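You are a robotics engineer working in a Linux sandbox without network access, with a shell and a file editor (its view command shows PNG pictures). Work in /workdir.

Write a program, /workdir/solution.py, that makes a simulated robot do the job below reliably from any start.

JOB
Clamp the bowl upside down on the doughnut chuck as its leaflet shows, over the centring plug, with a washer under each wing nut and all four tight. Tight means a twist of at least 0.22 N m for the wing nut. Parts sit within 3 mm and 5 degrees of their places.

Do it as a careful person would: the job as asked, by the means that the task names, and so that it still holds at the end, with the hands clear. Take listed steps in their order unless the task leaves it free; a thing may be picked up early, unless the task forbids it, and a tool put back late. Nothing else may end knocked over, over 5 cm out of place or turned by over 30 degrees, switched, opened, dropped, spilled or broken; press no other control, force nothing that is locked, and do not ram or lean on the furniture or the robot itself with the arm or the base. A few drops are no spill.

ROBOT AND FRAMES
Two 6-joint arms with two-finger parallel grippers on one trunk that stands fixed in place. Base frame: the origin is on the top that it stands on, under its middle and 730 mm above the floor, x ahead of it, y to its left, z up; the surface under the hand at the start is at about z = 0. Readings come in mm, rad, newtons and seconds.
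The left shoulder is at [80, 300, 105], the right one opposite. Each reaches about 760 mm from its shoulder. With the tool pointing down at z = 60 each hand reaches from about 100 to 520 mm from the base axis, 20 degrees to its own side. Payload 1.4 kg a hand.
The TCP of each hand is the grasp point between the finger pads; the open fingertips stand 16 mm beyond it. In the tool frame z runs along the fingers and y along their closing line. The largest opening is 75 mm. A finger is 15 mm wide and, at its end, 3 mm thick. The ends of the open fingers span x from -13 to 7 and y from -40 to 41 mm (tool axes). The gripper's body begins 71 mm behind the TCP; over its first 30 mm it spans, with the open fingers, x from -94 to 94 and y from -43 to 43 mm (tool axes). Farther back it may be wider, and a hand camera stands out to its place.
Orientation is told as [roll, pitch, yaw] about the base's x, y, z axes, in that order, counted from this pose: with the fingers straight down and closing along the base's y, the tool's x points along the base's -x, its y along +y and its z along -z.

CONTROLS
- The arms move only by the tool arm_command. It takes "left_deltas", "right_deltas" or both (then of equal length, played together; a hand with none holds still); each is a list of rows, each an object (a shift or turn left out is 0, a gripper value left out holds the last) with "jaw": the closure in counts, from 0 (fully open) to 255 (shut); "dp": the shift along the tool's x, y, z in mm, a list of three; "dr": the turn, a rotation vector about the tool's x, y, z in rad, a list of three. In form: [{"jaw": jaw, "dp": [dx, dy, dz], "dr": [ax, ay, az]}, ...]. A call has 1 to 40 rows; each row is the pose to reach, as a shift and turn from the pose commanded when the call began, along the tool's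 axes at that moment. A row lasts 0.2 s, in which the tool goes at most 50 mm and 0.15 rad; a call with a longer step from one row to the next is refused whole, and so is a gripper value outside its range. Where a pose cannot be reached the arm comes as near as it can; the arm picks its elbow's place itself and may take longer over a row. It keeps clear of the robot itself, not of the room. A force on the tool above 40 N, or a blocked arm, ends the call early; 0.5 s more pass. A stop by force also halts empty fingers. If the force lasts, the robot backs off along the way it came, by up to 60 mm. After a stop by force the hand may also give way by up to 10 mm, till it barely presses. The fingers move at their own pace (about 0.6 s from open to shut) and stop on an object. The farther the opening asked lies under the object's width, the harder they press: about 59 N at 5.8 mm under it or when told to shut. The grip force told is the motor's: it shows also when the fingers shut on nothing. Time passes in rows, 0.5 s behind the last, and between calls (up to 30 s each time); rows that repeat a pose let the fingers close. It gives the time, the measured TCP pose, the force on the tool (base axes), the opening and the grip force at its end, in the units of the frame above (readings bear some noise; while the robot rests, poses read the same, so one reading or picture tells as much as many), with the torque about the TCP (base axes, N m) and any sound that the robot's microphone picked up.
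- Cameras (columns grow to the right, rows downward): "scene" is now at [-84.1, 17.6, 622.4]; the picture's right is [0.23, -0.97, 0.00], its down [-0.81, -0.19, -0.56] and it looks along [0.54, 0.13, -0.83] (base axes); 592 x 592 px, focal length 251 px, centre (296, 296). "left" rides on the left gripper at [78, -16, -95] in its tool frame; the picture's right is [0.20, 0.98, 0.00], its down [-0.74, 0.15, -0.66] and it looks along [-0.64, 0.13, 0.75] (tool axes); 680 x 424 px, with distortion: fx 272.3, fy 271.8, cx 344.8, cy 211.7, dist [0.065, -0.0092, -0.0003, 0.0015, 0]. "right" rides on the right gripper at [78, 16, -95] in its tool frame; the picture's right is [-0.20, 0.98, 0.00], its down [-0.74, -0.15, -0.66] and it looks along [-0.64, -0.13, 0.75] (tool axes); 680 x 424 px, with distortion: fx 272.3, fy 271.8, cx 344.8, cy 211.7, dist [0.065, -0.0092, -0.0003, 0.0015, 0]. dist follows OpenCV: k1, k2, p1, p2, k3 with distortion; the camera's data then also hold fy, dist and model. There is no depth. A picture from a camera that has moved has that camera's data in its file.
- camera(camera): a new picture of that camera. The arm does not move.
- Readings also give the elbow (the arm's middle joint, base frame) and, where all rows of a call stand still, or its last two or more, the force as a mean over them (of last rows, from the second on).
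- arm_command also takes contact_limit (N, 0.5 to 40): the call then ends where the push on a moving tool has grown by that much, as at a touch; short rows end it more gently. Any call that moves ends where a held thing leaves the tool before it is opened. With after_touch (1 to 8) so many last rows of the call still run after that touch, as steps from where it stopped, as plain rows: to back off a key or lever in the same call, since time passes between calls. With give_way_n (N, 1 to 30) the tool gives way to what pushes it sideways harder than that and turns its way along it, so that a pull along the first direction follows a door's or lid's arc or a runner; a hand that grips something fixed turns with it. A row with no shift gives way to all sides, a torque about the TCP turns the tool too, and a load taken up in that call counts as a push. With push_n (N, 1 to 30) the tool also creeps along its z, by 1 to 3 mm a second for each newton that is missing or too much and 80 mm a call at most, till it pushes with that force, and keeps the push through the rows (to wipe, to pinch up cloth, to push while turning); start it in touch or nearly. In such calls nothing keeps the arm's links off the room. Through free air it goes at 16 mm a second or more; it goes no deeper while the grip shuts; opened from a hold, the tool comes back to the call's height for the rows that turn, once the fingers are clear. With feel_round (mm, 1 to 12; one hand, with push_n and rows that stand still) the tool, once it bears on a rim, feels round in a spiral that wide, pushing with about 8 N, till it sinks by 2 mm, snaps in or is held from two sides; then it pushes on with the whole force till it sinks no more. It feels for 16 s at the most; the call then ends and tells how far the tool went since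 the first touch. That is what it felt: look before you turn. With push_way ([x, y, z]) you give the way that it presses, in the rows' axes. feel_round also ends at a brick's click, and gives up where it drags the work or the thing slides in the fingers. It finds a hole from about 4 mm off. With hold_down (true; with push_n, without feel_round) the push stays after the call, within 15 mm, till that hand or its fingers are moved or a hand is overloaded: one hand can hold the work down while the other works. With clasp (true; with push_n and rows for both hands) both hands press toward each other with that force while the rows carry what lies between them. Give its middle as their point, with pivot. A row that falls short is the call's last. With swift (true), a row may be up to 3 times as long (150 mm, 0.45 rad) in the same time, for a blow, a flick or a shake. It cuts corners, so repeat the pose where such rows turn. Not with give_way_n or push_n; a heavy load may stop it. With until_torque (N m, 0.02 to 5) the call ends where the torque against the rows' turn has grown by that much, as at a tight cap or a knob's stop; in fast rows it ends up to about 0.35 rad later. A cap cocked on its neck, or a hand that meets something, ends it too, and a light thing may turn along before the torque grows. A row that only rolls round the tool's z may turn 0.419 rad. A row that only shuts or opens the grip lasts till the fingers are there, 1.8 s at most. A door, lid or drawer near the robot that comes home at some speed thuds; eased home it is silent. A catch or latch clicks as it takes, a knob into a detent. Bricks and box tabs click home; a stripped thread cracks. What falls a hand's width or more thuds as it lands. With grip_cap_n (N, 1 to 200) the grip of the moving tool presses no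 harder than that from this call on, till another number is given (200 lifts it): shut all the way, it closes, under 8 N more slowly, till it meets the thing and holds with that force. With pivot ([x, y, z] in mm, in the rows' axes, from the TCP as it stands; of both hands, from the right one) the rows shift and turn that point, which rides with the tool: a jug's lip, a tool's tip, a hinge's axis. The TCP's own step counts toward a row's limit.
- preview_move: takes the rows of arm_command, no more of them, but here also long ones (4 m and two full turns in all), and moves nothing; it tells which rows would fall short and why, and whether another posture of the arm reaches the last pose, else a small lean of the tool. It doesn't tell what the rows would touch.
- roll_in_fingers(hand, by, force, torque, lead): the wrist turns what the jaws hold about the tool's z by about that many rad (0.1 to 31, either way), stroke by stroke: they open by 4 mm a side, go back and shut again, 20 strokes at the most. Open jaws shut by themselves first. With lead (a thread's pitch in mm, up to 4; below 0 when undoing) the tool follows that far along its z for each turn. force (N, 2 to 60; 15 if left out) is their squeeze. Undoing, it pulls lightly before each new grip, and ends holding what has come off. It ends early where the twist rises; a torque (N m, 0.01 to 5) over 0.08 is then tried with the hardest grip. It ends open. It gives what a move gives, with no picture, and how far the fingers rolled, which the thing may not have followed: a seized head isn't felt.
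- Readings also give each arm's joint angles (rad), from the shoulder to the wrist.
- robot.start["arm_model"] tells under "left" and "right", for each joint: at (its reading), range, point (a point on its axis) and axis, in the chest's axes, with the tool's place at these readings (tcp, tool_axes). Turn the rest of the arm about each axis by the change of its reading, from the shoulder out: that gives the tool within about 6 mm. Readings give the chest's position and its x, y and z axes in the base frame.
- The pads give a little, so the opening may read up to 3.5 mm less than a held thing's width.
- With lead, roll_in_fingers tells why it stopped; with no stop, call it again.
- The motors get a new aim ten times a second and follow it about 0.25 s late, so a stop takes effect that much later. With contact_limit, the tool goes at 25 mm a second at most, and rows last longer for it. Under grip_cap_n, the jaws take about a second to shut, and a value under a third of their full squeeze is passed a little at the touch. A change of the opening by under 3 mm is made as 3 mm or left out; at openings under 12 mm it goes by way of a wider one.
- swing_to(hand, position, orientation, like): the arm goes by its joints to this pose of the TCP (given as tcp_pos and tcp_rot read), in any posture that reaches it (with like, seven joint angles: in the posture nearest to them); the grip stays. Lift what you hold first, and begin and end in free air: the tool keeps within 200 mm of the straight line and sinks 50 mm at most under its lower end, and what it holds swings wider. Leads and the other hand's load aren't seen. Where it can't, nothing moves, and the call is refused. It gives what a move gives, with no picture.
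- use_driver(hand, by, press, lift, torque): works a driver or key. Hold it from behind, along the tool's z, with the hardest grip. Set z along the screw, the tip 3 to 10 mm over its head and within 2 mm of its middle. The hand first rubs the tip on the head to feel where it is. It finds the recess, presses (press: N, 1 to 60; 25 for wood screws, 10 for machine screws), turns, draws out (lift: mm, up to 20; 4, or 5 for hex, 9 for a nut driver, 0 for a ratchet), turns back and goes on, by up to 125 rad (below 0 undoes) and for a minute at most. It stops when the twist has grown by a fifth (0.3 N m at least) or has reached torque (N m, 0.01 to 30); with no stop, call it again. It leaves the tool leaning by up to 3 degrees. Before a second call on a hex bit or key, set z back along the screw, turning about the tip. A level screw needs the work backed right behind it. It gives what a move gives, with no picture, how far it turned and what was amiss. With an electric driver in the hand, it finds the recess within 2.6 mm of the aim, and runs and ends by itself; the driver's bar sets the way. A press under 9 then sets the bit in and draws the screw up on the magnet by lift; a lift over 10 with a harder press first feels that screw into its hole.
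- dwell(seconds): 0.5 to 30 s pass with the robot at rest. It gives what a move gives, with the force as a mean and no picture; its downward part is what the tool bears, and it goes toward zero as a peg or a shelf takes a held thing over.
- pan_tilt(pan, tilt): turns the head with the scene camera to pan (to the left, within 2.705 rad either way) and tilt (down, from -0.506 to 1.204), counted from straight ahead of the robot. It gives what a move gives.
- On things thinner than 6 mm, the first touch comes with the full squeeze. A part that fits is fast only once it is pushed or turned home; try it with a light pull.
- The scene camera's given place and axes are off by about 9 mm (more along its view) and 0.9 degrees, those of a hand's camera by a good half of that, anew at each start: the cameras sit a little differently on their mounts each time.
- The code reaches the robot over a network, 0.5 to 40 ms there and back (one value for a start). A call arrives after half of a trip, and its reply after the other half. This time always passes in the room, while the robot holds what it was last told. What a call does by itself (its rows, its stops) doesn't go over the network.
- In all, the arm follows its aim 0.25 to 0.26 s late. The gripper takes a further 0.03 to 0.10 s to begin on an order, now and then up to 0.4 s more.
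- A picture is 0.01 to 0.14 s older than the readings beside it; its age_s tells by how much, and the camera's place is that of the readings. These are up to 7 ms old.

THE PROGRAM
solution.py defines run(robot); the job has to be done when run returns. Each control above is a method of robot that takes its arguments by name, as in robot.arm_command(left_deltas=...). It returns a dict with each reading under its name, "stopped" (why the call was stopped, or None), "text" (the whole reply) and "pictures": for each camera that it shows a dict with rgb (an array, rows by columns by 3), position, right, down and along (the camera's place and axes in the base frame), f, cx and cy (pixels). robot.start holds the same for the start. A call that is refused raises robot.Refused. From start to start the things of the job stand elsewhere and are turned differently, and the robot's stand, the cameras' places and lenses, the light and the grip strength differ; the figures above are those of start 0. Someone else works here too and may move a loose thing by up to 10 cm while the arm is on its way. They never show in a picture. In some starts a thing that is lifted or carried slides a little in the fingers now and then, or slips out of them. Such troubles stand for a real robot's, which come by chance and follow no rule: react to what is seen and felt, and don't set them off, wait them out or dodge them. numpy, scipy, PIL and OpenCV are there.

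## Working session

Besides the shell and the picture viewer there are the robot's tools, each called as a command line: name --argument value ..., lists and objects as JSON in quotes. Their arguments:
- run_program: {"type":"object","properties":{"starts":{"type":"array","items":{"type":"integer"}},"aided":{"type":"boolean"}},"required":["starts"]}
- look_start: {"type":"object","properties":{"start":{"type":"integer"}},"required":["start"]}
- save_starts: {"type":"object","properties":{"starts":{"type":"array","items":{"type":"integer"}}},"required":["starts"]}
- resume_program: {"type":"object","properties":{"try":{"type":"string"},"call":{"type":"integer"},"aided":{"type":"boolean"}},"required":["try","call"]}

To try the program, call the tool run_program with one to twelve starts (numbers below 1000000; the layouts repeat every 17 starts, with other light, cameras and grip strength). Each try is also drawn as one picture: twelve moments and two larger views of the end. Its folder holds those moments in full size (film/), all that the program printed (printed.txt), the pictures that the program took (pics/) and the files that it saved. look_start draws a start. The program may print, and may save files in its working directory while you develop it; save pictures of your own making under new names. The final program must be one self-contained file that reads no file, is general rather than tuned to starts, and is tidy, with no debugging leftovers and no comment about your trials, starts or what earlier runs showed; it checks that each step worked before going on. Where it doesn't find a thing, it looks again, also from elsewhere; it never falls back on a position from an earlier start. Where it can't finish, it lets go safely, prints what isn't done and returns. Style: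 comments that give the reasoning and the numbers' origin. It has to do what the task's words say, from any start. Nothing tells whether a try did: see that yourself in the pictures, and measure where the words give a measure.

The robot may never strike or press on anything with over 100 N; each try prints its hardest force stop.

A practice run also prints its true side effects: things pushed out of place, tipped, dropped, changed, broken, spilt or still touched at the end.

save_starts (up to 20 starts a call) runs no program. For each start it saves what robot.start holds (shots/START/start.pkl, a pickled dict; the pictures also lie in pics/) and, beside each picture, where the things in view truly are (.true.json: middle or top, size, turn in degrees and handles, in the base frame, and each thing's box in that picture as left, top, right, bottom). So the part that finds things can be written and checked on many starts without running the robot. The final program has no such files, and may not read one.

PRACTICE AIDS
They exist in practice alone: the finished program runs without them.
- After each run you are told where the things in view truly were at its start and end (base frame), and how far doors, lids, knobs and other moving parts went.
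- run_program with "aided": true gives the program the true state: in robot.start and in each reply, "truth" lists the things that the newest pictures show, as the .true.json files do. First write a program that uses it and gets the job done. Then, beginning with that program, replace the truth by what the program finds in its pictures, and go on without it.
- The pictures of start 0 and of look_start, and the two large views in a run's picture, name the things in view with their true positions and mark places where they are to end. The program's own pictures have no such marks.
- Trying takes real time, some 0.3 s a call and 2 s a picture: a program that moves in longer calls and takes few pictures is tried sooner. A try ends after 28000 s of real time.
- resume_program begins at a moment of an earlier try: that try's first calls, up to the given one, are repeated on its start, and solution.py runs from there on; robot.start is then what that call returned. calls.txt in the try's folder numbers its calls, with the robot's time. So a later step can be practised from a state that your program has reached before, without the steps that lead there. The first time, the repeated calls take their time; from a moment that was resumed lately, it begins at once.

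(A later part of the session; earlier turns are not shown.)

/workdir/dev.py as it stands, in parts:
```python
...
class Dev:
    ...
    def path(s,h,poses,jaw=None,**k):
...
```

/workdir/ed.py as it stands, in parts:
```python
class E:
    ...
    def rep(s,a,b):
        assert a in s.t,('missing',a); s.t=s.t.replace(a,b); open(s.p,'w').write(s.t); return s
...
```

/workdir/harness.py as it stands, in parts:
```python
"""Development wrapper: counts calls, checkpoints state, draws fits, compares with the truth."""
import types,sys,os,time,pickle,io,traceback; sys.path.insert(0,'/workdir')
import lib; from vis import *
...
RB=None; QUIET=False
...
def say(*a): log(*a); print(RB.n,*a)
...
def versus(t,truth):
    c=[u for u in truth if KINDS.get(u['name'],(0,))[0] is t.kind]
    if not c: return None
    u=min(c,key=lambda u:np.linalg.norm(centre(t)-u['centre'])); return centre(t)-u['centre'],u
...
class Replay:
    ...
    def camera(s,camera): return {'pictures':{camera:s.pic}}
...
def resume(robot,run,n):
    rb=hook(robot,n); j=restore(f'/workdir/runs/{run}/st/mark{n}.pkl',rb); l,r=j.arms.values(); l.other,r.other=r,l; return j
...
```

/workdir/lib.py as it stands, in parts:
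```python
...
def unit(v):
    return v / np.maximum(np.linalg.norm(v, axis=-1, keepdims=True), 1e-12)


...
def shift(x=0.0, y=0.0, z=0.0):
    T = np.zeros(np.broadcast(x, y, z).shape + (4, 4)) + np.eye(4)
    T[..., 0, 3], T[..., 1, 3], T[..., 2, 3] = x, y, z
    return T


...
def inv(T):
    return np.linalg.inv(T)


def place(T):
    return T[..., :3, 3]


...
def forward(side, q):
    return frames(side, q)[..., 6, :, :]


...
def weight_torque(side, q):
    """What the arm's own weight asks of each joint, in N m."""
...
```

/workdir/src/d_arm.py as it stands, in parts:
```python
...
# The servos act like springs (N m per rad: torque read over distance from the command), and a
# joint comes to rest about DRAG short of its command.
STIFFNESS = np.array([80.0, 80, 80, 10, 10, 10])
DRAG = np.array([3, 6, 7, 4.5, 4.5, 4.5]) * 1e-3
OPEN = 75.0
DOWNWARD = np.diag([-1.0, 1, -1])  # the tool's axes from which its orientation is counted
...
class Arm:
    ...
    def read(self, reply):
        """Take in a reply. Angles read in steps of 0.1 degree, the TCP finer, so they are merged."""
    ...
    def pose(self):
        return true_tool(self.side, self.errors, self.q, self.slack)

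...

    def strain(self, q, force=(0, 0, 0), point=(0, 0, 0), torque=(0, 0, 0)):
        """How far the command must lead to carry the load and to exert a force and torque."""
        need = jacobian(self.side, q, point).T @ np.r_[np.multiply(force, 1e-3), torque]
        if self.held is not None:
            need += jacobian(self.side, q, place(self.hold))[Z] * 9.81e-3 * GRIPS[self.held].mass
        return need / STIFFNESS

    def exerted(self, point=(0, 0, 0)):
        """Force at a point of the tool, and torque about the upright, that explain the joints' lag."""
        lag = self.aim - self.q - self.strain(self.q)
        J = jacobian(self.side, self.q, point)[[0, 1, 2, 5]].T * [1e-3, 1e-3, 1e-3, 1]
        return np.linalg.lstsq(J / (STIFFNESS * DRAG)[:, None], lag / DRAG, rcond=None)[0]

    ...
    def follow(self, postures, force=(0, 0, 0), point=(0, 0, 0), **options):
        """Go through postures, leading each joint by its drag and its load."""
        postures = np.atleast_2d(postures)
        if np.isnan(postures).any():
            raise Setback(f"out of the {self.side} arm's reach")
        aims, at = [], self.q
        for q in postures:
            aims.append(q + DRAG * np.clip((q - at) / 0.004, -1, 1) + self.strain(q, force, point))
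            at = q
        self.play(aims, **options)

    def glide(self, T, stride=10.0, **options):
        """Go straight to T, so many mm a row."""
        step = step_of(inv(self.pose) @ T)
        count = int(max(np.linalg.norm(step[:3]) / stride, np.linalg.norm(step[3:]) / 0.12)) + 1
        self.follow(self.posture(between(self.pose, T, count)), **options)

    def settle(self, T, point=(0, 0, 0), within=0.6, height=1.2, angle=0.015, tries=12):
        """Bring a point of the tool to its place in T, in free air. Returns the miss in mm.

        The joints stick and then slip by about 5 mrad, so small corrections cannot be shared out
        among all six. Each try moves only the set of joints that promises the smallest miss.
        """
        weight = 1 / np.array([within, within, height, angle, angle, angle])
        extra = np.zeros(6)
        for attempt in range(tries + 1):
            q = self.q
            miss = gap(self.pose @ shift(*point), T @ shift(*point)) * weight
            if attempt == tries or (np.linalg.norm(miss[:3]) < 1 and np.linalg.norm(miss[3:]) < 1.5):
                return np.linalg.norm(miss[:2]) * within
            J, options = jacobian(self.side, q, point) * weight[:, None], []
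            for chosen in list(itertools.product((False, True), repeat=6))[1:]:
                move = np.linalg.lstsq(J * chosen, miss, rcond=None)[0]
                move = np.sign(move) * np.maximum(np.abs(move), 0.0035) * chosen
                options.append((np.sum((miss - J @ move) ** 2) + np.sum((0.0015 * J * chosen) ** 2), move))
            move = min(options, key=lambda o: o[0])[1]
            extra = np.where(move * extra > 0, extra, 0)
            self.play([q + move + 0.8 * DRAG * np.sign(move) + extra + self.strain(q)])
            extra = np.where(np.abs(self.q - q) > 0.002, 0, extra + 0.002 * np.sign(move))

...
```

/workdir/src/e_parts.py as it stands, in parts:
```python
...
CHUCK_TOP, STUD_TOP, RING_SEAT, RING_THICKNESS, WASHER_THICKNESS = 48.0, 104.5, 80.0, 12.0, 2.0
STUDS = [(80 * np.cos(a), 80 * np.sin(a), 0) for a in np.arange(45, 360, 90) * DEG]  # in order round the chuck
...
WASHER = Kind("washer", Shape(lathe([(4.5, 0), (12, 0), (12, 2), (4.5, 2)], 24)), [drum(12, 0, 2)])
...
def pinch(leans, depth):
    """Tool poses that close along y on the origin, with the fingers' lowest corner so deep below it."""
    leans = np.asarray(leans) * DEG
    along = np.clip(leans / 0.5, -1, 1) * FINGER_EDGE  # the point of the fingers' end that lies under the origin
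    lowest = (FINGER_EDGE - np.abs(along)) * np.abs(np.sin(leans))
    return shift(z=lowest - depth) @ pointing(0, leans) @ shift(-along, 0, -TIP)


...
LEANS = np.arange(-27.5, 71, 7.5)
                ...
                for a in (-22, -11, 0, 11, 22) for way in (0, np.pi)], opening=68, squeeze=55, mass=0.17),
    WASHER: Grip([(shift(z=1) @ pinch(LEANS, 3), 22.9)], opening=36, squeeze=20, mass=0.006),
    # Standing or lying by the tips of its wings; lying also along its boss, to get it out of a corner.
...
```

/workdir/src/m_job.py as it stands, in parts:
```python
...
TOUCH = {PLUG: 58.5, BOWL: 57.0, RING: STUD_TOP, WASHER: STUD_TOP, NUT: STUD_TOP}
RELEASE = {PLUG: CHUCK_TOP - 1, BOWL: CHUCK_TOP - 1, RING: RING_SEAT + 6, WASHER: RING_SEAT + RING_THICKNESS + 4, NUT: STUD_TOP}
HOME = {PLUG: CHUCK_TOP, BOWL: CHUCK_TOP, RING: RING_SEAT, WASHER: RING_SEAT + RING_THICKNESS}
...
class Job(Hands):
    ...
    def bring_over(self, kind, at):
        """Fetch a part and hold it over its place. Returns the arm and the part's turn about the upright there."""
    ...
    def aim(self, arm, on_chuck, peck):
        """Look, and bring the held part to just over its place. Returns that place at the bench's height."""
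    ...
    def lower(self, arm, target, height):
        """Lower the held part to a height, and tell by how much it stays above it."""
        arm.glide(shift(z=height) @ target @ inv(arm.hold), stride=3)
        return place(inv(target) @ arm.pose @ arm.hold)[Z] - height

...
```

```bash
cd /workdir && python3 - <<'EOF'
from ed import E
e=E('src/d_arm.py')
e.rep('''# joint comes to rest about DRAG short of its command.
''','''# joint comes to rest about DRAG short of its command, and by DRAG_PER_LOAD more for each N m that it bears.
''').rep('DRAG = np.array([3, 6, 7, 4.5, 4.5, 4.5]) * 1e-3','''DRAG = np.array([3.2, 2.3, 2.5, 5, 6, 6]) * 1e-3
DRAG_PER_LOAD = np.array([0, 1, 1, 2.5, 0, 0]) * 1e-3''')
e.rep('''    def strain(self''','''    def drag(self, q):
        return DRAG + DRAG_PER_LOAD * np.abs(weight_torque(self.side, q))

    def strain(self''')
e.rep('''        lag = self.aim - self.q - self.strain(self.q)
''','''        lag, drag = self.aim - self.q - self.strain(self.q), self.drag(self.q)
''').rep("J / (STIFFNESS * DRAG)[:, None], lag / DRAG","J / (STIFFNESS * drag)[:, None], lag / drag").rep("q + DRAG * np.clip","q + self.drag(q) * np.clip").rep("0.8 * DRAG * np.sign(move)","0.8 * self.drag(q) * np.sign(move)")
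E('src/e_parts.py').rep("pinch(LEANS, 3), 22.9)], opening=36, squeeze=20","pinch(LEANS, 5.5), 22.9)], opening=36, squeeze=50")
E('src/m_job.py').rep("WASHER: RING_SEAT + RING_THICKNESS + 4,","WASHER: RING_SEAT + RING_THICKNESS + 5,")
EOF
python3 build.py; cat > solution.py <<'EOF'
import sys; sys.path.insert(0,'/workdir')
from harness import *
import harness
def swing(arm,q):
    T=forward(arm.side,q); m=-1 if arm.side=='left' else 1; t=harness.RB.t; q0=arm.q
    r=arm.robot.swing_to(hand=arm.side,position=place(T).tolist(),orientation=Rotation.from_matrix(T[:3,:3]@DOWNWARD).as_euler('xyz').tolist(),like=[m*q[0],q[1],0,q[2],q[3],m*q[4]+np.pi/2,m*q[5]])
    arm.read(r); arm.aim=q.copy(); say('swing',f'{harness.RB.t-t:.1f}s',(arm.q-q0)*1e3,(arm.aim-arm.q)*1e3,r['text'][:100].replace('\n','|'))
def tr(j,arm):
    r=harness.RB.camera(camera=arm.side); u=types.SimpleNamespace(kind=WASHER,pose=arm.pose@arm.hold); v=versus(u,r['truth']); return v and (v[1]['centre'],v[1]['tilt'])
def run(robot):
    j=resume(robot,'035_start21',193); at=STUDS[2]
    try:
        arm,on=j.bring_over(WASHER,at); say('w',arm.width,arm.squeeze)
        swing(arm,arm.aim); swing(arm,arm.q)
        ray=unit((arm.pose[:3,0])*[1,1,0])[:2]
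        for peck in (3*ray,-3*ray):
            target=j.aim(arm,on,peck); say('at',place(target),tr(j,arm))
            for h in (101,98,95,92): s=j.lower(arm,target,h); say(h,f'{s:.1f}',arm.exerted(place(arm.hold))[2].round(1),tr(j,arm))
            arm.glide(shift(z=TOUCH[WASHER]+14)@target@inv(arm.hold))
        target=j.aim(arm,on,3*ray); j.lower(arm,target,100)
        for d in (-2,-4,-6,-8):
            s=j.lower(arm,shift(*d*ray)@target,100); say('scrub',d,f'{s:.1f}',place(arm.pose@arm.hold),tr(j,arm))
    except Exception: say(traceback.format_exc()[-400:])
EOF
```

```text
(no output)
```

resume_program --try "035_start21" --call 193 --aided true

```text
start 21: the program ran to its end; ended at 455 s after 60 calls; force stops 0; side effects: bowl washer is still touched; picture: runs/036_start21/film.png
truly, at the start (base frame, mm): centring plug middle [139.0, -487.0, 13.0], turned -173.0 degrees; turned bowl middle [163.0, -638.0, 28.0], turned 101.0 degrees; plywood clamp ring middle [479.0, -163.0, 6.0], turned -104.0 degrees; steel washer middle [106.0, 153.0, 19.0], turned -76.0 degrees; steel washer middle [120.0, 99.0, 19.0], turned -76.0 degrees; steel washer middle [133.0, 44.0, 19.0], turned -76.0 degrees; steel washer middle [147.0, -10.0, 19.0], turned -76.0 degrees; wing nut middle [263.0, 216.0, 6.0], turned 73.0 degrees; wing nut middle [214.0, -82.0, 6.0], turned -79.0 degrees; wing nut middle [195.0, -232.0, 6.0], turned 178.0 degrees; wing nut middle [298.0, -273.0, 6.0], turned -90.0 degrees; ring rest middle [405.0, 100.0, 8.0], turned -90.0 degrees; chuck leaflet middle [495.0, -531.0, 133.0], turned -102.0 degrees; long peg board middle [150.0, 77.0, 11.0], turned -76.0 degrees
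truly, at the end (base frame, mm): turned bowl middle [305.0, -385.0, 76.0], turned 163.0 degrees; plywood clamp ring middle [304.0, -386.0, 86.0], turned 180.0 degrees; steel washer middle [106.0, 153.0, 19.0], turned -76.0 degrees; steel washer middle [245.0, -440.0, 106.0], turned -90.0 degrees; steel washer middle [248.0, -329.0, 94.0], turned -60.0 degrees; steel washer middle [362.0, -329.0, 94.0], turned -165.0 degrees; wing nut middle [263.0, 216.0, 6.0], turned 73.0 degrees; wing nut middle [214.0, -82.0, 6.0], turned -79.0 degrees; wing nut middle [195.0, -232.0, 6.0], turned 178.0 degrees; wing nut middle [298.0, -273.0, 6.0], turned -90.0 degrees; chuck leaflet middle [495.0, -531.0, 133.0], turned -102.0 degrees
208 w 22.2 45.6
209 swing 0.7s [-0.63 -0.44  3.02 -1.3  -0.41  0.33] [-1.31  7.15 -3.59 -1.08 -1.11 -0.42] time_s: 427.7|left_tcp_pos: [242.5, 298.1, 408.6]|left_tcp_rot: [0.007, -1.141, -0.009]|left_wrist_f
210 swing 0.8s [ 0.06 -0.25  0.27  0.15 -0.03  0.05] [-0.06  0.25 -0.27 -0.15  0.03 -0.05] time_s: 428.5|left_tcp_pos: [242.5, 298.1, 408.6]|left_tcp_rot: [0.007, -1.141, -0.009]|left_wrist_f
214 at [ 245.67 -439.44   -0.08] ([244.0, -438.0, 111.0], 1)
216 101 1.8 -3.3 ([244.0, -437.0, 106.0], 1)
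218 98 4.7 -5.8 ([244.0, -437.0, 106.0], 1)
220 95 7.5 -7.9 ([244.0, -437.0, 106.0], 0)
222 92 10.3 -10.1 ([244.0, -437.0, 106.0], 1)
233 at [ 250.49 -443.21   -0.13] ([249.0, -442.0, 111.0], 1)
235 101 0.5 -2.0 ([249.0, -442.0, 104.0], 1)
237 98 -0.0 -2.0 ([249.0, -442.0, 101.0], 1)
239 95 1.3 -2.8 ([249.0, -442.0, 99.0], 1)
241 92 3.1 -4.8 ([249.0, -442.0, 98.0], 1)
247 scrub -2 3.7 [ 244.4  -439.98  103.03] ([244.0, -439.0, 106.0], 0)
249 scrub -4 3.7 [ 244.54 -440.11  103.06] ([244.0, -439.0, 106.0], 1)
251 scrub -6 3.8 [ 244.61 -440.14  103.13] ([244.0, -439.0, 106.0], 1)
253 scrub -8 3.6 [ 246.7  -441.31  103.  ] ([245.0, -440.0, 106.0], 1)
```

```bash
cd /workdir; ls; wc -l src/*.py; cat build.py; cat harness.py; cat dev_full.py
```

```text
__pycache__
build.py
cal.py
cal3.pkl
calall.py
data
dev.py
dev_full.py
dm.py
ed.py
exp.py
ext.py
fitk.py
geo.py
harness.py
kin.py
layouts.py
lib.py
lib_v0.py
lib_v1.py
mont.py
pics
runs
sfit.py
sfm.py
shapefit.py
shots
sm.py
solution.py
src
src_v0
start0
sv.py
t1.py
t10.py
t11.py
t12.py
t13.py
t14.py
t15.py
t16.py
t17.py
t18.py
t19.py
t2.py
t20.py
t21.py
t22.out
t22.py
t23.py
t24.py
t25.py
t26.py
t3.py
t4.py
t5.py
t6.py
t7.py
t8.py
t9.py
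truthlib.py
view
vis.py
   187 src/a_base.py
   115 src/b_shapes.py
   118 src/c_space.py
   181 src/d_arm.py
   127 src/e_parts.py
   128 src/f_bench.py
   175 src/g_sight.py
   124 src/h_calib.py
   115 src/i_look.py
   238 src/j_survey.py
   106 src/k_plan.py
   124 src/l_hands.py
   100 src/m_job.py
   183 src/n_nuts.py
    53 src/o_run.py
  2074 total
import glob,sys
src=''.join(open(f).read() for f in sorted(glob.glob('/workdir/src/*.py')))
open('/workdir/lib.py','w').write(src)
if 'final' in sys.argv: open('/workdir/solution.py','w').write(src)
"""Development wrapper: counts calls, checkpoints state, draws fits, compares with the truth."""
import types,sys,os,time,pickle,io,traceback; sys.path.insert(0,'/workdir')
import lib; from vis import *
cv2.setNumThreads(1)
NAMED={k:v for k,v in vars(lib).items() if isinstance(v,Kind)}
class Rec:
    def __init__(s,robot,n=0): s._r=robot;s.start=robot.start;s.n=n;s.last=robot.start;s.Refused=robot.Refused;s.truth=[];s.pic=None;s.t=0
    def __getattr__(s,name):
        if name.startswith('_'): raise AttributeError
        def f(**k):
            r=getattr(s._r,name)(**k);s.n+=1;s.t=r.get('time_s',s.t)
            if 'left_tcp_pos' in r: s.last=r
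            if name=='camera': s.pic=r['pictures'][k['camera']];s.truth=r.get('truth',[])
            x=[l for l in r['text'].split('\n') if l and not l.startswith(('left_','right_','chest','head','time_s','stops so')) and 'joints allow' not in l]
            if name!='camera' and x: log('  >',x,r.get('left_joint angles'),r.get('right_joint angles'))
            return r
        return f
RB=None; QUIET=False
def log(*a):
    with open('log.txt','a') as f: print(RB.n if RB else '',*a,file=f)
def say(*a): log(*a); print(RB.n,*a)
class Pk(pickle.Pickler):
    def persistent_id(s,o):
        if isinstance(o,Rec): return 'robot'
        if isinstance(o,Kind): return next(k for k,v in NAMED.items() if v is o)
        if o is FLAT: return 'FLAT'
def save(job,path):
    with open(path,'wb') as f: Pk(f).dump(job)
def restore(path,robot=None):
    class U(pickle.Unpickler):
        def persistent_load(s,i): return robot if i=='robot' else getattr(lib,i)
    return U(open(path,'rb')).load()
def centre(t): return apply(t.pose,[[0,0,next((h for k,h in KINDS.values() if k is t.kind),0)]])[0]
def versus(t,truth):
    c=[u for u in truth if KINDS.get(u['name'],(0,))[0] is t.kind]
    if not c: return None
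    u=min(c,key=lambda u:np.linalg.norm(centre(t)-u['centre'])); return centre(t)-u['centre'],u
def wrapm(cls,name,before=None,after=None):
    f=getattr(cls,name)
    def g(s,*a,**k):
        if before: before(s,*a,**k)
        r=f(s,*a,**k)
        if after: after(s,r,*a,**k)
        return r
    setattr(cls,name,g)
def hook(robot,n=0):
    global RB; RB=Rec(robot,n); os.makedirs('st',exist_ok=True)
    def shot_before(s,arm=None): s._state=None
    def looked(s,shot,arm=None):
        im=bgr(RB.pic,2)
        for t in s.things:
            if t in shot.fits: draw(im,shot.view,t.kind,shot.fits[t].pose,s.blockers(shot,t),sc=2,n=300)
            elif t.misses: draw(im,shot.view,t.kind,inv(s.camera(shot))@t.pose,s.blockers(shot,t),(0,0,255),sc=2,n=100)
        cv2.imwrite(f'st/{RB.n:04d}.jpg',im[::-1,::-1] if arm else im,[1,80])
        log('look',shot.eye.name,*[f'{t.kind.name[:5]} {f.merit:.2f}' for t,f in shot.fits.items()],'| miss',*[t.kind.name[:5] for t in s.things if t.misses])
    wrapm(Survey,'look',after=looked)
    def preshoot(s,arm=None): pickle.dump(None,io.BytesIO()); save(s,'st/tmp.pkl')
    def shotdone(s,shot,arm=None): os.rename('st/tmp.pkl',f'st/{RB.n:04d}.pkl'); pickle.dump((pack(RB.pic),RB.truth),open(f'st/{RB.n:04d}.pic','wb'))
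    wrapm(Lookout,'shoot',preshoot,shotdone)
    wrapm(Survey,'adopt',after=lambda s,t,shot,kind,fit:log('adopt',kind.name,f'{fit.merit:.2f}',centre(t)))
    wrapm(Survey,'lose',before=lambda s,t:say('lose',t.kind.name,centre(t)))
    wrapm(Survey,'find',before=lambda s,k:log('find',k.name))
    wrapm(Survey,'search_further',before=lambda s,k:log('search',k.name))
    wrapm(Survey,'look_closely',before=lambda s,k,p,*a:log('close look',k.name,place(p)))
    def P(T): return f'{place(T)} lean {180-tilt_of(T)/DEG:.0f}'
    def planned(s,leg,things,g): log('plan',leg.arm.side,leg.thing.kind.name,P(leg.thing.pose@leg.take@leg.grasp),'w',leg.width,'->',None if leg.put is None else (P(leg.put@leg.grasp),f'tilt {tilt_of(leg.put)/DEG:.0f}'))
    wrapm(Planner,'plan',after=planned)
    wrapm(Arm,'shut',after=lambda a,r,f:log('shut',r,a.squeeze,P(a.pose)))
    wrapm(Arm,'settle',before=lambda a,*x,**k:setattr(a,'_n',RB.n),after=lambda a,r,*x,**k:log(f'settle {r:.2f} in {RB.n-a._n}'))
    def inhand(s,shot,arm):
        d=gap(arm._h,arm.hold); u=types.SimpleNamespace(kind=arm.held,pose=arm.pose@arm.hold); v=versus(u,RB.truth)
        log('in hand',d[:3],d[3:]/DEG,'vs truth',v and v[0]); path=f'st/{RB.n:04d}.jpg'; im=np.ascontiguousarray(cv2.imread(path)[::-1,::-1])
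        draw(im,shot.view,arm.held,inv(shot.eye.on_tool(arm.errors))@arm.hold,shot.robot[:1],(255,255,0),2,300); cv2.imwrite(path,im[::-1,::-1],[1,80])
    wrapm(Hands,'look_in_hand',before=lambda s,a:setattr(a,'_h',a.hold.copy()),after=inhand)
    wrapm(Job,'lower',after=lambda s,r,a,t,h:log(f'lower to {h} stays {r:.1f}',a.exerted(place(a.hold))))
    def seated(s,r,kind,at=0):
        t=s.things[-1]; v=versus(t,RB.truth); say('seated',kind.name,place(inv(s.chuck.pose)@t.pose),f'tilt {tilt_of(t.pose)/DEG:.1f}',v and (v[0],v[1]['tilt']))
    wrapm(Job,'seat',after=seated)
    def driven(s,r,at,angle,feeling):
        n=s.nut_on(at); v=n and versus(n,RB.truth); (log if not feeling or QUIET else say)('drive',STUDS.index(at),f'{angle/DEG:.0f} -> {r[0]/DEG:.0f}',r[1],n and f'z {n.pose[2,3]:.1f} yaw {heading(n.pose[:3,0])/DEG:.0f} seen {len(n.sights)}',v and (v[1]['centre'][2],v[1]['yaw']))
    wrapm(Clamping,'drive',after=driven)
    wrapm(Clamping,'stroke',after=lambda s,r,a,p,angle,f:log(f'stroke {a.side} {angle/DEG:.0f} -> {r[1]/DEG:.0f} z {r[0][2,3]:.1f} twist {a.twist:.2f} {-a.exerted(place(a.hold))[3]:.2f} w {a.width}'))
    wrapm(Clamping,'reach_nut',after=lambda s,r,*a:log('reach',r[0].side,'turn',r[2],'lean',LEANS[r[3]]))
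    return RB
class Replay:
    """Stands in for the robot at a stored shot."""
    def __init__(s,run,n): s.pic,s.truth=pickle.load(open(f'/workdir/runs/{run}/st/{n:04d}.pic','rb')); s.pic=unpack(s.pic)
    def camera(s,camera): return {'pictures':{camera:s.pic}}
def at_shot(run,n):
    r=Replay(run,n); j=restore(f'/workdir/runs/{run}/st/{n:04d}.pkl',r); out=[a for a in j.arms.values() if np.abs(a.q-PARKED).max()>.1]
    return j,(out[0] if out and r.pic['rgb'].shape[0]!=592 else None),r
def mark(j,tag=''): save(j,f'st/mark{RB.n}.pkl'); say('MARK',tag,f'robot {RB.t:.0f}s')
def go(j,first=0,last=99):
    """Runs the job's steps with a mark after each."""
    for k,(name,*step) in list(enumerate(j.steps()))[first:last]:
        t=time.process_time()
        try: j.persist(*step)
        except Exception: say('FAILED',k,name,traceback.format_exc()[-500:]); return False
        save(j,f'st/mark{RB.n}.pkl'); log('MARK next',k+1,'after',name,f'robot {RB.t:.0f}s cpu {time.process_time()-t:.0f}s')
    say(f'FINISHED robot {RB.t:.0f}s cpu {time.process_time():.0f}s'); return True
def resume(robot,run,n):
    rb=hook(robot,n); j=restore(f'/workdir/runs/{run}/st/mark{n}.pkl',rb); l,r=j.arms.values(); l.other,r.other=r,l; return j
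_init=Setback.__init__
def _si(s,*a): _init(s,*a); RB and say('SETBACK',str(a[0])[:90])
Setback.__init__=_si
PLAYS=[]
def _pb(a,postures,*x,**k): a._b=(a.q.copy(),a.aim.copy())
def _pa(a,r,postures,*x,**k):
    if RB: pickle.dump((RB.n,a.side,*a._b,np.array(postures)[-2:],a.aim.copy(),a.q.copy(),a.strain(a.q),sys._getframe(2).f_code.co_name),open('plays.pkl','ab'))
wrapm(Arm,'play',_pb,_pa)
def plays(run):
    f=open(f'/workdir/runs/{run}/plays.pkl','rb'); out=[]
    while f.peek(1): out.append(pickle.load(f))
    return out
import sys; sys.path.insert(0,'/workdir')
from harness import *
import harness; harness.QUIET=True
def run(robot): go(Worker(hook(robot)))
```

```bash
cd /workdir; cat src/a_base.py src/d_arm.py
```

```text
"""Clamp a bowl on a doughnut chuck: plug, bowl, ring, four washers, four wing nuts.

Lengths are in mm, angles in rad, forces in N; a pose is a 4x4 matrix in the robot's base frame.
"""
import collections
import contextlib
import functools
import itertools
import re

import cv2
import numpy as np
from scipy.linalg import block_diag
from scipy.ndimage import median_filter, uniform_filter
from scipy.spatial import ConvexHull
from scipy.spatial.transform import Rotation

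DEG = np.pi / 180
X, Y, Z = 0, 1, 2
UP = np.array([0.0, 0.0, 1.0])


class Setback(Exception):
    """A step did not work out; it can be tried again after a fresh look."""


# ---------------------------------------------------------------- poses

def unit(v):
    return v / np.maximum(np.linalg.norm(v, axis=-1, keepdims=True), 1e-12)


def wrap(angle, period=2 * np.pi):
    return (angle + period / 2) % period - period / 2


def rot(axis, angle):
    """Turn about a coordinate axis; an array of angles gives an array of poses."""
    i, j = (axis + 1) % 3, (axis + 2) % 3
    T = np.zeros(np.shape(angle) + (4, 4))
    T[..., axis, axis] = T[..., 3, 3] = 1
    T[..., i, i] = T[..., j, j] = np.cos(angle)
    T[..., j, i] = np.sin(angle)
    T[..., i, j] = -T[..., j, i]
    return T


def shift(x=0.0, y=0.0, z=0.0):
    T = np.zeros(np.broadcast(x, y, z).shape + (4, 4)) + np.eye(4)
    T[..., 0, 3], T[..., 1, 3], T[..., 2, 3] = x, y, z
    return T


def nudge(step):
    """Pose of a step [shift, rotation vector]."""
    step = np.asarray(step, float)
    T = shift(step[..., 0], step[..., 1], step[..., 2])
    T[..., :3, :3] = Rotation.from_rotvec(step[..., 3:].reshape(-1, 3)).as_matrix().reshape(T[..., :3, :3].shape)
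    return T


def step_of(T):
    """Inverse of nudge."""
    turn = Rotation.from_matrix(T[..., :3, :3].reshape(-1, 3, 3)).as_rotvec()
    return np.concatenate([T[..., :3, 3], turn.reshape(T[..., :3, 3].shape)], axis=-1)


def gap(A, B):
    """Shift and turn that take A to B, along the base's axes."""
    return np.r_[B[:3, 3] - A[:3, 3], Rotation.from_matrix(B[:3, :3] @ A[:3, :3].T).as_rotvec()]


def moved(T, step):
    """T after such a shift and turn."""
    out = nudge(step) @ T
    out[:3, 3] = T[:3, 3] + step[:3]
    return out


def inv(T):
    return np.linalg.inv(T)


def place(T):
    return T[..., :3, 3]


def apply(T, points):
    return np.asarray(points, float) @ np.swapaxes(T[..., :3, :3], -1, -2) + T[..., None, :3, 3]


def heading(v):
    return np.arctan2(v[..., 1], v[..., 0])


def tilt_of(T):
    return np.arccos(np.clip(T[..., 2, 2], -1, 1))


def level(T):
    """The upright pose with the same place and heading."""
    return shift(*place(T)) @ rot(Z, heading(T[:3, X]))


def between(A, B, count):
    """Poses on the straight way from A (left out) to B."""
    step = step_of(inv(A) @ B)
    return A @ nudge(np.linspace(0, 1, count + 1)[1:, None] * step)


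def pointing(yaw, lean=0.0, side=0.0):
    """Tool axes: fingers down, then leaning outward along the yaw, and sideways."""
    return rot(Z, yaw) @ rot(Y, -np.asarray(lean)) @ rot(X, side) @ rot(Y, np.pi)


# ---------------------------------------------------------------- kinematics

# Link offsets, joint axes and ranges as robot.start["arm_model"] gives them, with all six
# angles counted the same way on both arms.
LINKS = [((0, 0, 0), Z), ((20, 0, 0), Y), ((0, 0, 264), Y), ((-60, 0, 245), Y), ((0, 0, 74), X), ((0, 0, 0), Z)]
FLANGE_TO_TCP = shift(44, 0, 166.3)
SHOULDER = {"left": shift(60, 300, 105), "right": shift(60, -300, 105)}
UPPER_ARM, FOREARM, ELBOW_BEND = 264.0, np.hypot(60, 245), np.arctan2(60, 245)
# The first joint is kept to the half in front; the elbow is kept off the stretched arm.
LOWEST = np.array([-2.5, -1.536, ELBOW_BEND + 0.12, -1.536, -1.536, -2.059])
HIGHEST = np.array([2.5, 2.059, 3.054, 1.536, 1.536, 2.059])


def frames(side, q):
    """Poses of the six links and, last, of the TCP; q may be an array of postures."""
    T, out = SHOULDER[side], []
    for j, (offset, axis) in enumerate(LINKS):
        T = T @ shift(*offset) @ rot(axis, q[..., j])
        out.append(T)
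    return np.stack(out + [T @ FLANGE_TO_TCP], axis=-3)


def forward(side, q):
    return frames(side, q)[..., 6, :, :]


def inverse(side, T):
    """Joint angles for tool poses, elbow up; NaN beyond reach."""
    W = inv(SHOULDER[side]) @ T @ inv(FLANGE_TO_TCP)
    q0 = heading(place(W))
    W = rot(Z, -q0) @ W
    pitch = np.arctan2(W[..., 0, 2], W[..., 2, 2]) % (2 * np.pi)
    q4 = -np.arcsin(np.clip(W[..., 1, 2], -1, 1))
    q5 = np.arctan2(W[..., 1, 0], W[..., 1, 1])
    r = W[..., 0, 3] - 20 - 74 * np.sin(pitch)
    z = W[..., 2, 3] - 74 * np.cos(pitch)
    cosine = (r * r + z * z - UPPER_ARM ** 2 - FOREARM ** 2) / (2 * UPPER_ARM * FOREARM)
    bend = np.arccos(np.where(np.abs(cosine) <= 1, cosine, np.nan))
    q1 = np.arctan2(r, z) - np.arctan2(FOREARM * np.sin(bend), UPPER_ARM + FOREARM * np.cos(bend))
    q2 = bend + ELBOW_BEND
    return np.stack([q0, q1, q2, pitch - q1 - q2, q4, q5], axis=-1)


def joint_axes(F):
    return np.stack([F[..., j, :3, axis] for j, (_, axis) in enumerate(LINKS)], axis=-2)


def jacobian(side, q, point=(0, 0, 0)):
    """Motion [shift, turn] of a point that rides with the tool, per joint."""
    F = frames(side, q)
    axes = joint_axes(F)
    return np.vstack([np.cross(axes, apply(F[6], [point]) - place(F[:6])).T, axes.T])


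def room_left(q):
    """How far the nearest joint is from its end; negative beyond reach."""
    return np.nan_to_num(np.minimum(q - LOWEST, HIGHEST - q).min(axis=-1), nan=-1.0)


# Rough link masses (kg) with their link and centre. They only shape the sag; its size is fitted.
MASSES = [(1.2, 1, (0, 0, 132)), (1.0, 2, (-30, 0, 122)), (0.4, 3, (0, 0, 37)), (0.35, 4, (0, 0, 15)),
          (0.7, 5, (4, 0, 76))]


def weight_torque(side, q):
    """What the arm's own weight asks of each joint, in N m."""
    F = frames(side, q)
    axes, torque = joint_axes(F), np.zeros(np.shape(q))
    for mass, link, centre in MASSES:
        lever = apply(F[..., link, :, :], [centre]) - place(F[..., :link + 1, :, :])
        torque[..., :link + 1] += (axes[..., :link + 1, :] * np.cross(lever, -9.81e-3 * mass * UP)).sum(-1)
    return torque


# ---------------------------------------------------------------- the arms

# The servos act like springs (N m per rad: torque read over distance from the command), and a
# joint comes to rest about DRAG short of its command, and by DRAG_PER_LOAD more for each N m that it bears.
STIFFNESS = np.array([80.0, 80, 80, 10, 10, 10])
DRAG = np.array([3.2, 2.3, 2.5, 5, 6, 6]) * 1e-3
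DRAG_PER_LOAD = np.array([0, 1, 1, 2.5, 0, 0]) * 1e-3
OPEN = 75.0
DOWNWARD = np.diag([-1.0, 1, -1])  # the tool's axes from which its orientation is counted

# What is fitted anew for each arm: joint offsets, sag per N m of weight, the first joint's backlash,
# the seat of the arm and that of its camera. Guesses and spreads are those of calibrations by camera.
OFFSETS, SAG, SLACK, SEAT, MOUNT = slice(0, 6), slice(6, 10), 10, slice(11, 17), slice(17, 23)
ARM_GUESS = np.r_[0, 0.007, 0, 0, 0, 0, 5e-4, 6e-4, 0.009, 0.016, -0.002, 0, 0, 0, 0, -0.0145, 0, np.zeros(6)]
ARM_SPREAD = np.r_[0.008, 0.008, 0.01, 0.04, 0.03, 0.045, 4e-4, 4e-4, 0.004, 0.004, 0.001,
                   3, 3, 3, 0.005, 0.006, 1e-5, 4, 3.5, 6, 0.007, 0.007, 0.007]
# The hand is read within millimetres even where the wrist is degrees off, so the seat makes up for
# what the wrist's offsets do to the TCP in a common posture.
WRIST_LEVERS = jacobian("left", np.array([0, 0.44, 1.33, 1.37, 0, 0]))[:3] * [0, 0, 0, 1, 1, 1]


def joint_errors(side, errors, q, slack):
    """True joint angles less the read ones."""
    out = errors[..., OFFSETS] + np.zeros(np.shape(q))
    out[..., 1:5] += errors[..., SAG] * weight_torque(side, q)[..., 1:5]
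    out[..., 0] += errors[..., SLACK] * slack
    return out


def seat(side, errors):
    step = errors[..., SEAT].copy()
    step[..., :3] -= errors[..., OFFSETS] @ WRIST_LEVERS.T
    return SHOULDER[side] @ nudge(step) @ inv(SHOULDER[side])


def true_tool(side, errors, q, slack):
    return seat(side, errors) @ forward(side, q + joint_errors(side, errors, q, slack))


class Arm:
    """One arm: its readings, its fitted errors, and moves in true coordinates."""

    def __init__(self, robot, side):
        self.robot, self.side, self.other = robot, side, None
        self.errors = ARM_GUESS.copy()
        self.slack = 0.0          # which side of its backlash the first joint lies on, -1 to 1
        self.opening = OPEN       # as last asked for
        self.held = None          # the kind of thing in the fingers ...
        self.hold = None          # ... its pose in the tool's frame ...
        self.held_width = 0.0     # ... and what the fingers read on it
        self.read(robot.start)
        self.aim = self.q.copy()  # the posture last commanded
        self.mount = inv(forward(side, self.q)) @ camera_pose(robot.start["pictures"][side])

    def read(self, reply):
        """Take in a reply. Angles read in steps of 0.1 degree, the TCP finer, so they are merged."""
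        side = self.side
        a = np.array(reply[side + "_joint angles"], float)
        mirror = -1 if side == "left" else 1
        q = np.array([mirror * a[0], a[1], a[3], a[4], mirror * (a[5] - np.pi / 2), mirror * a[6]])
        told = shift(*reply[side + "_tcp_pos"])
        told[:3, :3] = Rotation.from_euler("xyz", reply[side + "_tcp_rot"]).as_matrix() @ DOWNWARD
        weight = 1 / np.repeat([0.1, 6e-4], 3)
        J = jacobian(side, q) * weight[:, None]
        self.q = q + np.linalg.solve(J.T @ J + np.eye(6) / 8e-4 ** 2, J.T @ (gap(forward(side, q), told) * weight))
        self.width = reply[side + "_gripper_width"]
        self.squeeze = reply[side + "_finger_force"]
        self.twist = reply[side + "_moment"][Z]

    @property
    def pose(self):
        return true_tool(self.side, self.errors, self.q, self.slack)

    def posture(self, T):
        """The readings at which the tool is truly at T."""
        q = inverse(self.side, inv(seat(self.side, self.errors)) @ T)
        return q - joint_errors(self.side, self.errors, q, 0)

    def links(self, q):
        return seat(self.side, self.errors) @ frames(self.side, q + joint_errors(self.side, self.errors, q, 0))

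    def drag(self, q):
        return DRAG + DRAG_PER_LOAD * np.abs(weight_torque(self.side, q))

    def strain(self, q, force=(0, 0, 0), point=(0, 0, 0), torque=(0, 0, 0)):
        """How far the command must lead to carry the load and to exert a force and torque."""
        need = jacobian(self.side, q, point).T @ np.r_[np.multiply(force, 1e-3), torque]
        if self.held is not None:
            need += jacobian(self.side, q, place(self.hold))[Z] * 9.81e-3 * GRIPS[self.held].mass
        return need / STIFFNESS

    def exerted(self, point=(0, 0, 0)):
        """Force at a point of the tool, and torque about the upright, that explain the joints' lag."""
        lag, drag = self.aim - self.q - self.strain(self.q), self.drag(self.q)
        J = jacobian(self.side, self.q, point)[[0, 1, 2, 5]].T * [1e-3, 1e-3, 1e-3, 1]
        return np.linalg.lstsq(J / (STIFFNESS * drag)[:, None], lag / drag, rcond=None)[0]

    def play(self, postures, opening=None, pace=1.0, **options):
        """Command postures one after the other, in as many rows and calls as the limits ask for."""
        rows, at = [], self.aim
        for q in np.clip(postures, LOWEST + 0.005, HIGHEST - 0.005):
            for count in itertools.count(1):
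                way = np.linspace(at, q, count + 1)
                T = forward(self.side, way)
                steps = np.linalg.norm(step_of(inv(T[:-1]) @ T[1:]).reshape(-1, 2, 3), axis=2)
                if (steps < np.multiply(pace, (46, 0.14))).all():
                    break
            rows.extend(way[1:])
            at = q
        for first in range(0, len(rows), 40):
            part = np.array(rows[first:first + 40])
            steps = step_of(inv(forward(self.side, self.aim)) @ forward(self.side, part))
            deltas = [{"dp": s[:3].tolist(), "dr": s[3:].tolist()} for s in steps]
            if opening is not None:
                deltas[0]["jaw"] = int(round(255 * (1 - opening / OPEN)))
                self.opening = opening
            before = self.q
            reply = self.robot.arm_command(**{self.side + "_deltas": deltas}, **options)
            self.read(reply)
            self.aim = part[-1]
            trail = self.q[0] - np.r_[before[0], part[:, 0]]
            far = trail[np.abs(trail) > 0.015]
            self.slack = np.sign(far[-1]) if far.size else np.clip(self.slack + trail[0] / 0.002, -1, 1)
            # A row that falls short on the way does no harm, because all rows count from the call's start.
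            if reply["stopped"] or re.search(rf"out of reach[^(]*\b{len(part)}\b", reply["text"]):
                # A stop sets the command of both arms to where they are.
                for arm in (self, self.other) if reply["stopped"] else (self,):
                    arm.read(reply)
                    arm.aim = arm.q.copy()
                raise Setback(f"the {self.side} arm stopped short ({reply['stopped'] or 'out of reach'})")

    def follow(self, postures, force=(0, 0, 0), point=(0, 0, 0), **options):
        """Go through postures, leading each joint by its drag and its load."""
        postures = np.atleast_2d(postures)
        if np.isnan(postures).any():
            raise Setback(f"out of the {self.side} arm's reach")
        aims, at = [], self.q
        for q in postures:
            aims.append(q + self.drag(q) * np.clip((q - at) / 0.004, -1, 1) + self.strain(q, force, point))
            at = q
        self.play(aims, **options)

    def glide(self, T, stride=10.0, **options):
        """Go straight to T, so many mm a row."""
        step = step_of(inv(self.pose) @ T)
        count = int(max(np.linalg.norm(step[:3]) / stride, np.linalg.norm(step[3:]) / 0.12)) + 1
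        self.follow(self.posture(between(self.pose, T, count)), **options)

    def settle(self, T, point=(0, 0, 0), within=0.6, height=1.2, angle=0.015, tries=12):
        """Bring a point of the tool to its place in T, in free air. Returns the miss in mm.

        The joints stick and then slip by about 5 mrad, so small corrections cannot be shared out
        among all six. Each try moves only the set of joints that promises the smallest miss.
        """
        weight = 1 / np.array([within, within, height, angle, angle, angle])
        extra = np.zeros(6)
        for attempt in range(tries + 1):
            q = self.q
            miss = gap(self.pose @ shift(*point), T @ shift(*point)) * weight
            if attempt == tries or (np.linalg.norm(miss[:3]) < 1 and np.linalg.norm(miss[3:]) < 1.5):
                return np.linalg.norm(miss[:2]) * within
            J, options = jacobian(self.side, q, point) * weight[:, None], []
            for chosen in list(itertools.product((False, True), repeat=6))[1:]:
                move = np.linalg.lstsq(J * chosen, miss, rcond=None)[0]
                move = np.sign(move) * np.maximum(np.abs(move), 0.0035) * chosen
                options.append((np.sum((miss - J @ move) ** 2) + np.sum((0.0015 * J * chosen) ** 2), move))
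            move = min(options, key=lambda o: o[0])[1]
            extra = np.where(move * extra > 0, extra, 0)
            self.play([q + move + 0.8 * self.drag(q) * np.sign(move) + extra + self.strain(q)])
            extra = np.where(np.abs(self.q - q) > 0.002, 0, extra + 0.002 * np.sign(move))

    def shut(self, force):
        """Close on what is between the fingers; a capped grip takes about a second."""
        self.play([self.aim] * 6, opening=0, grip_cap_n=force)
        return self.width

    def open(self, opening):
        self.held = None
        self.play([self.aim] * 2, opening=opening)
```

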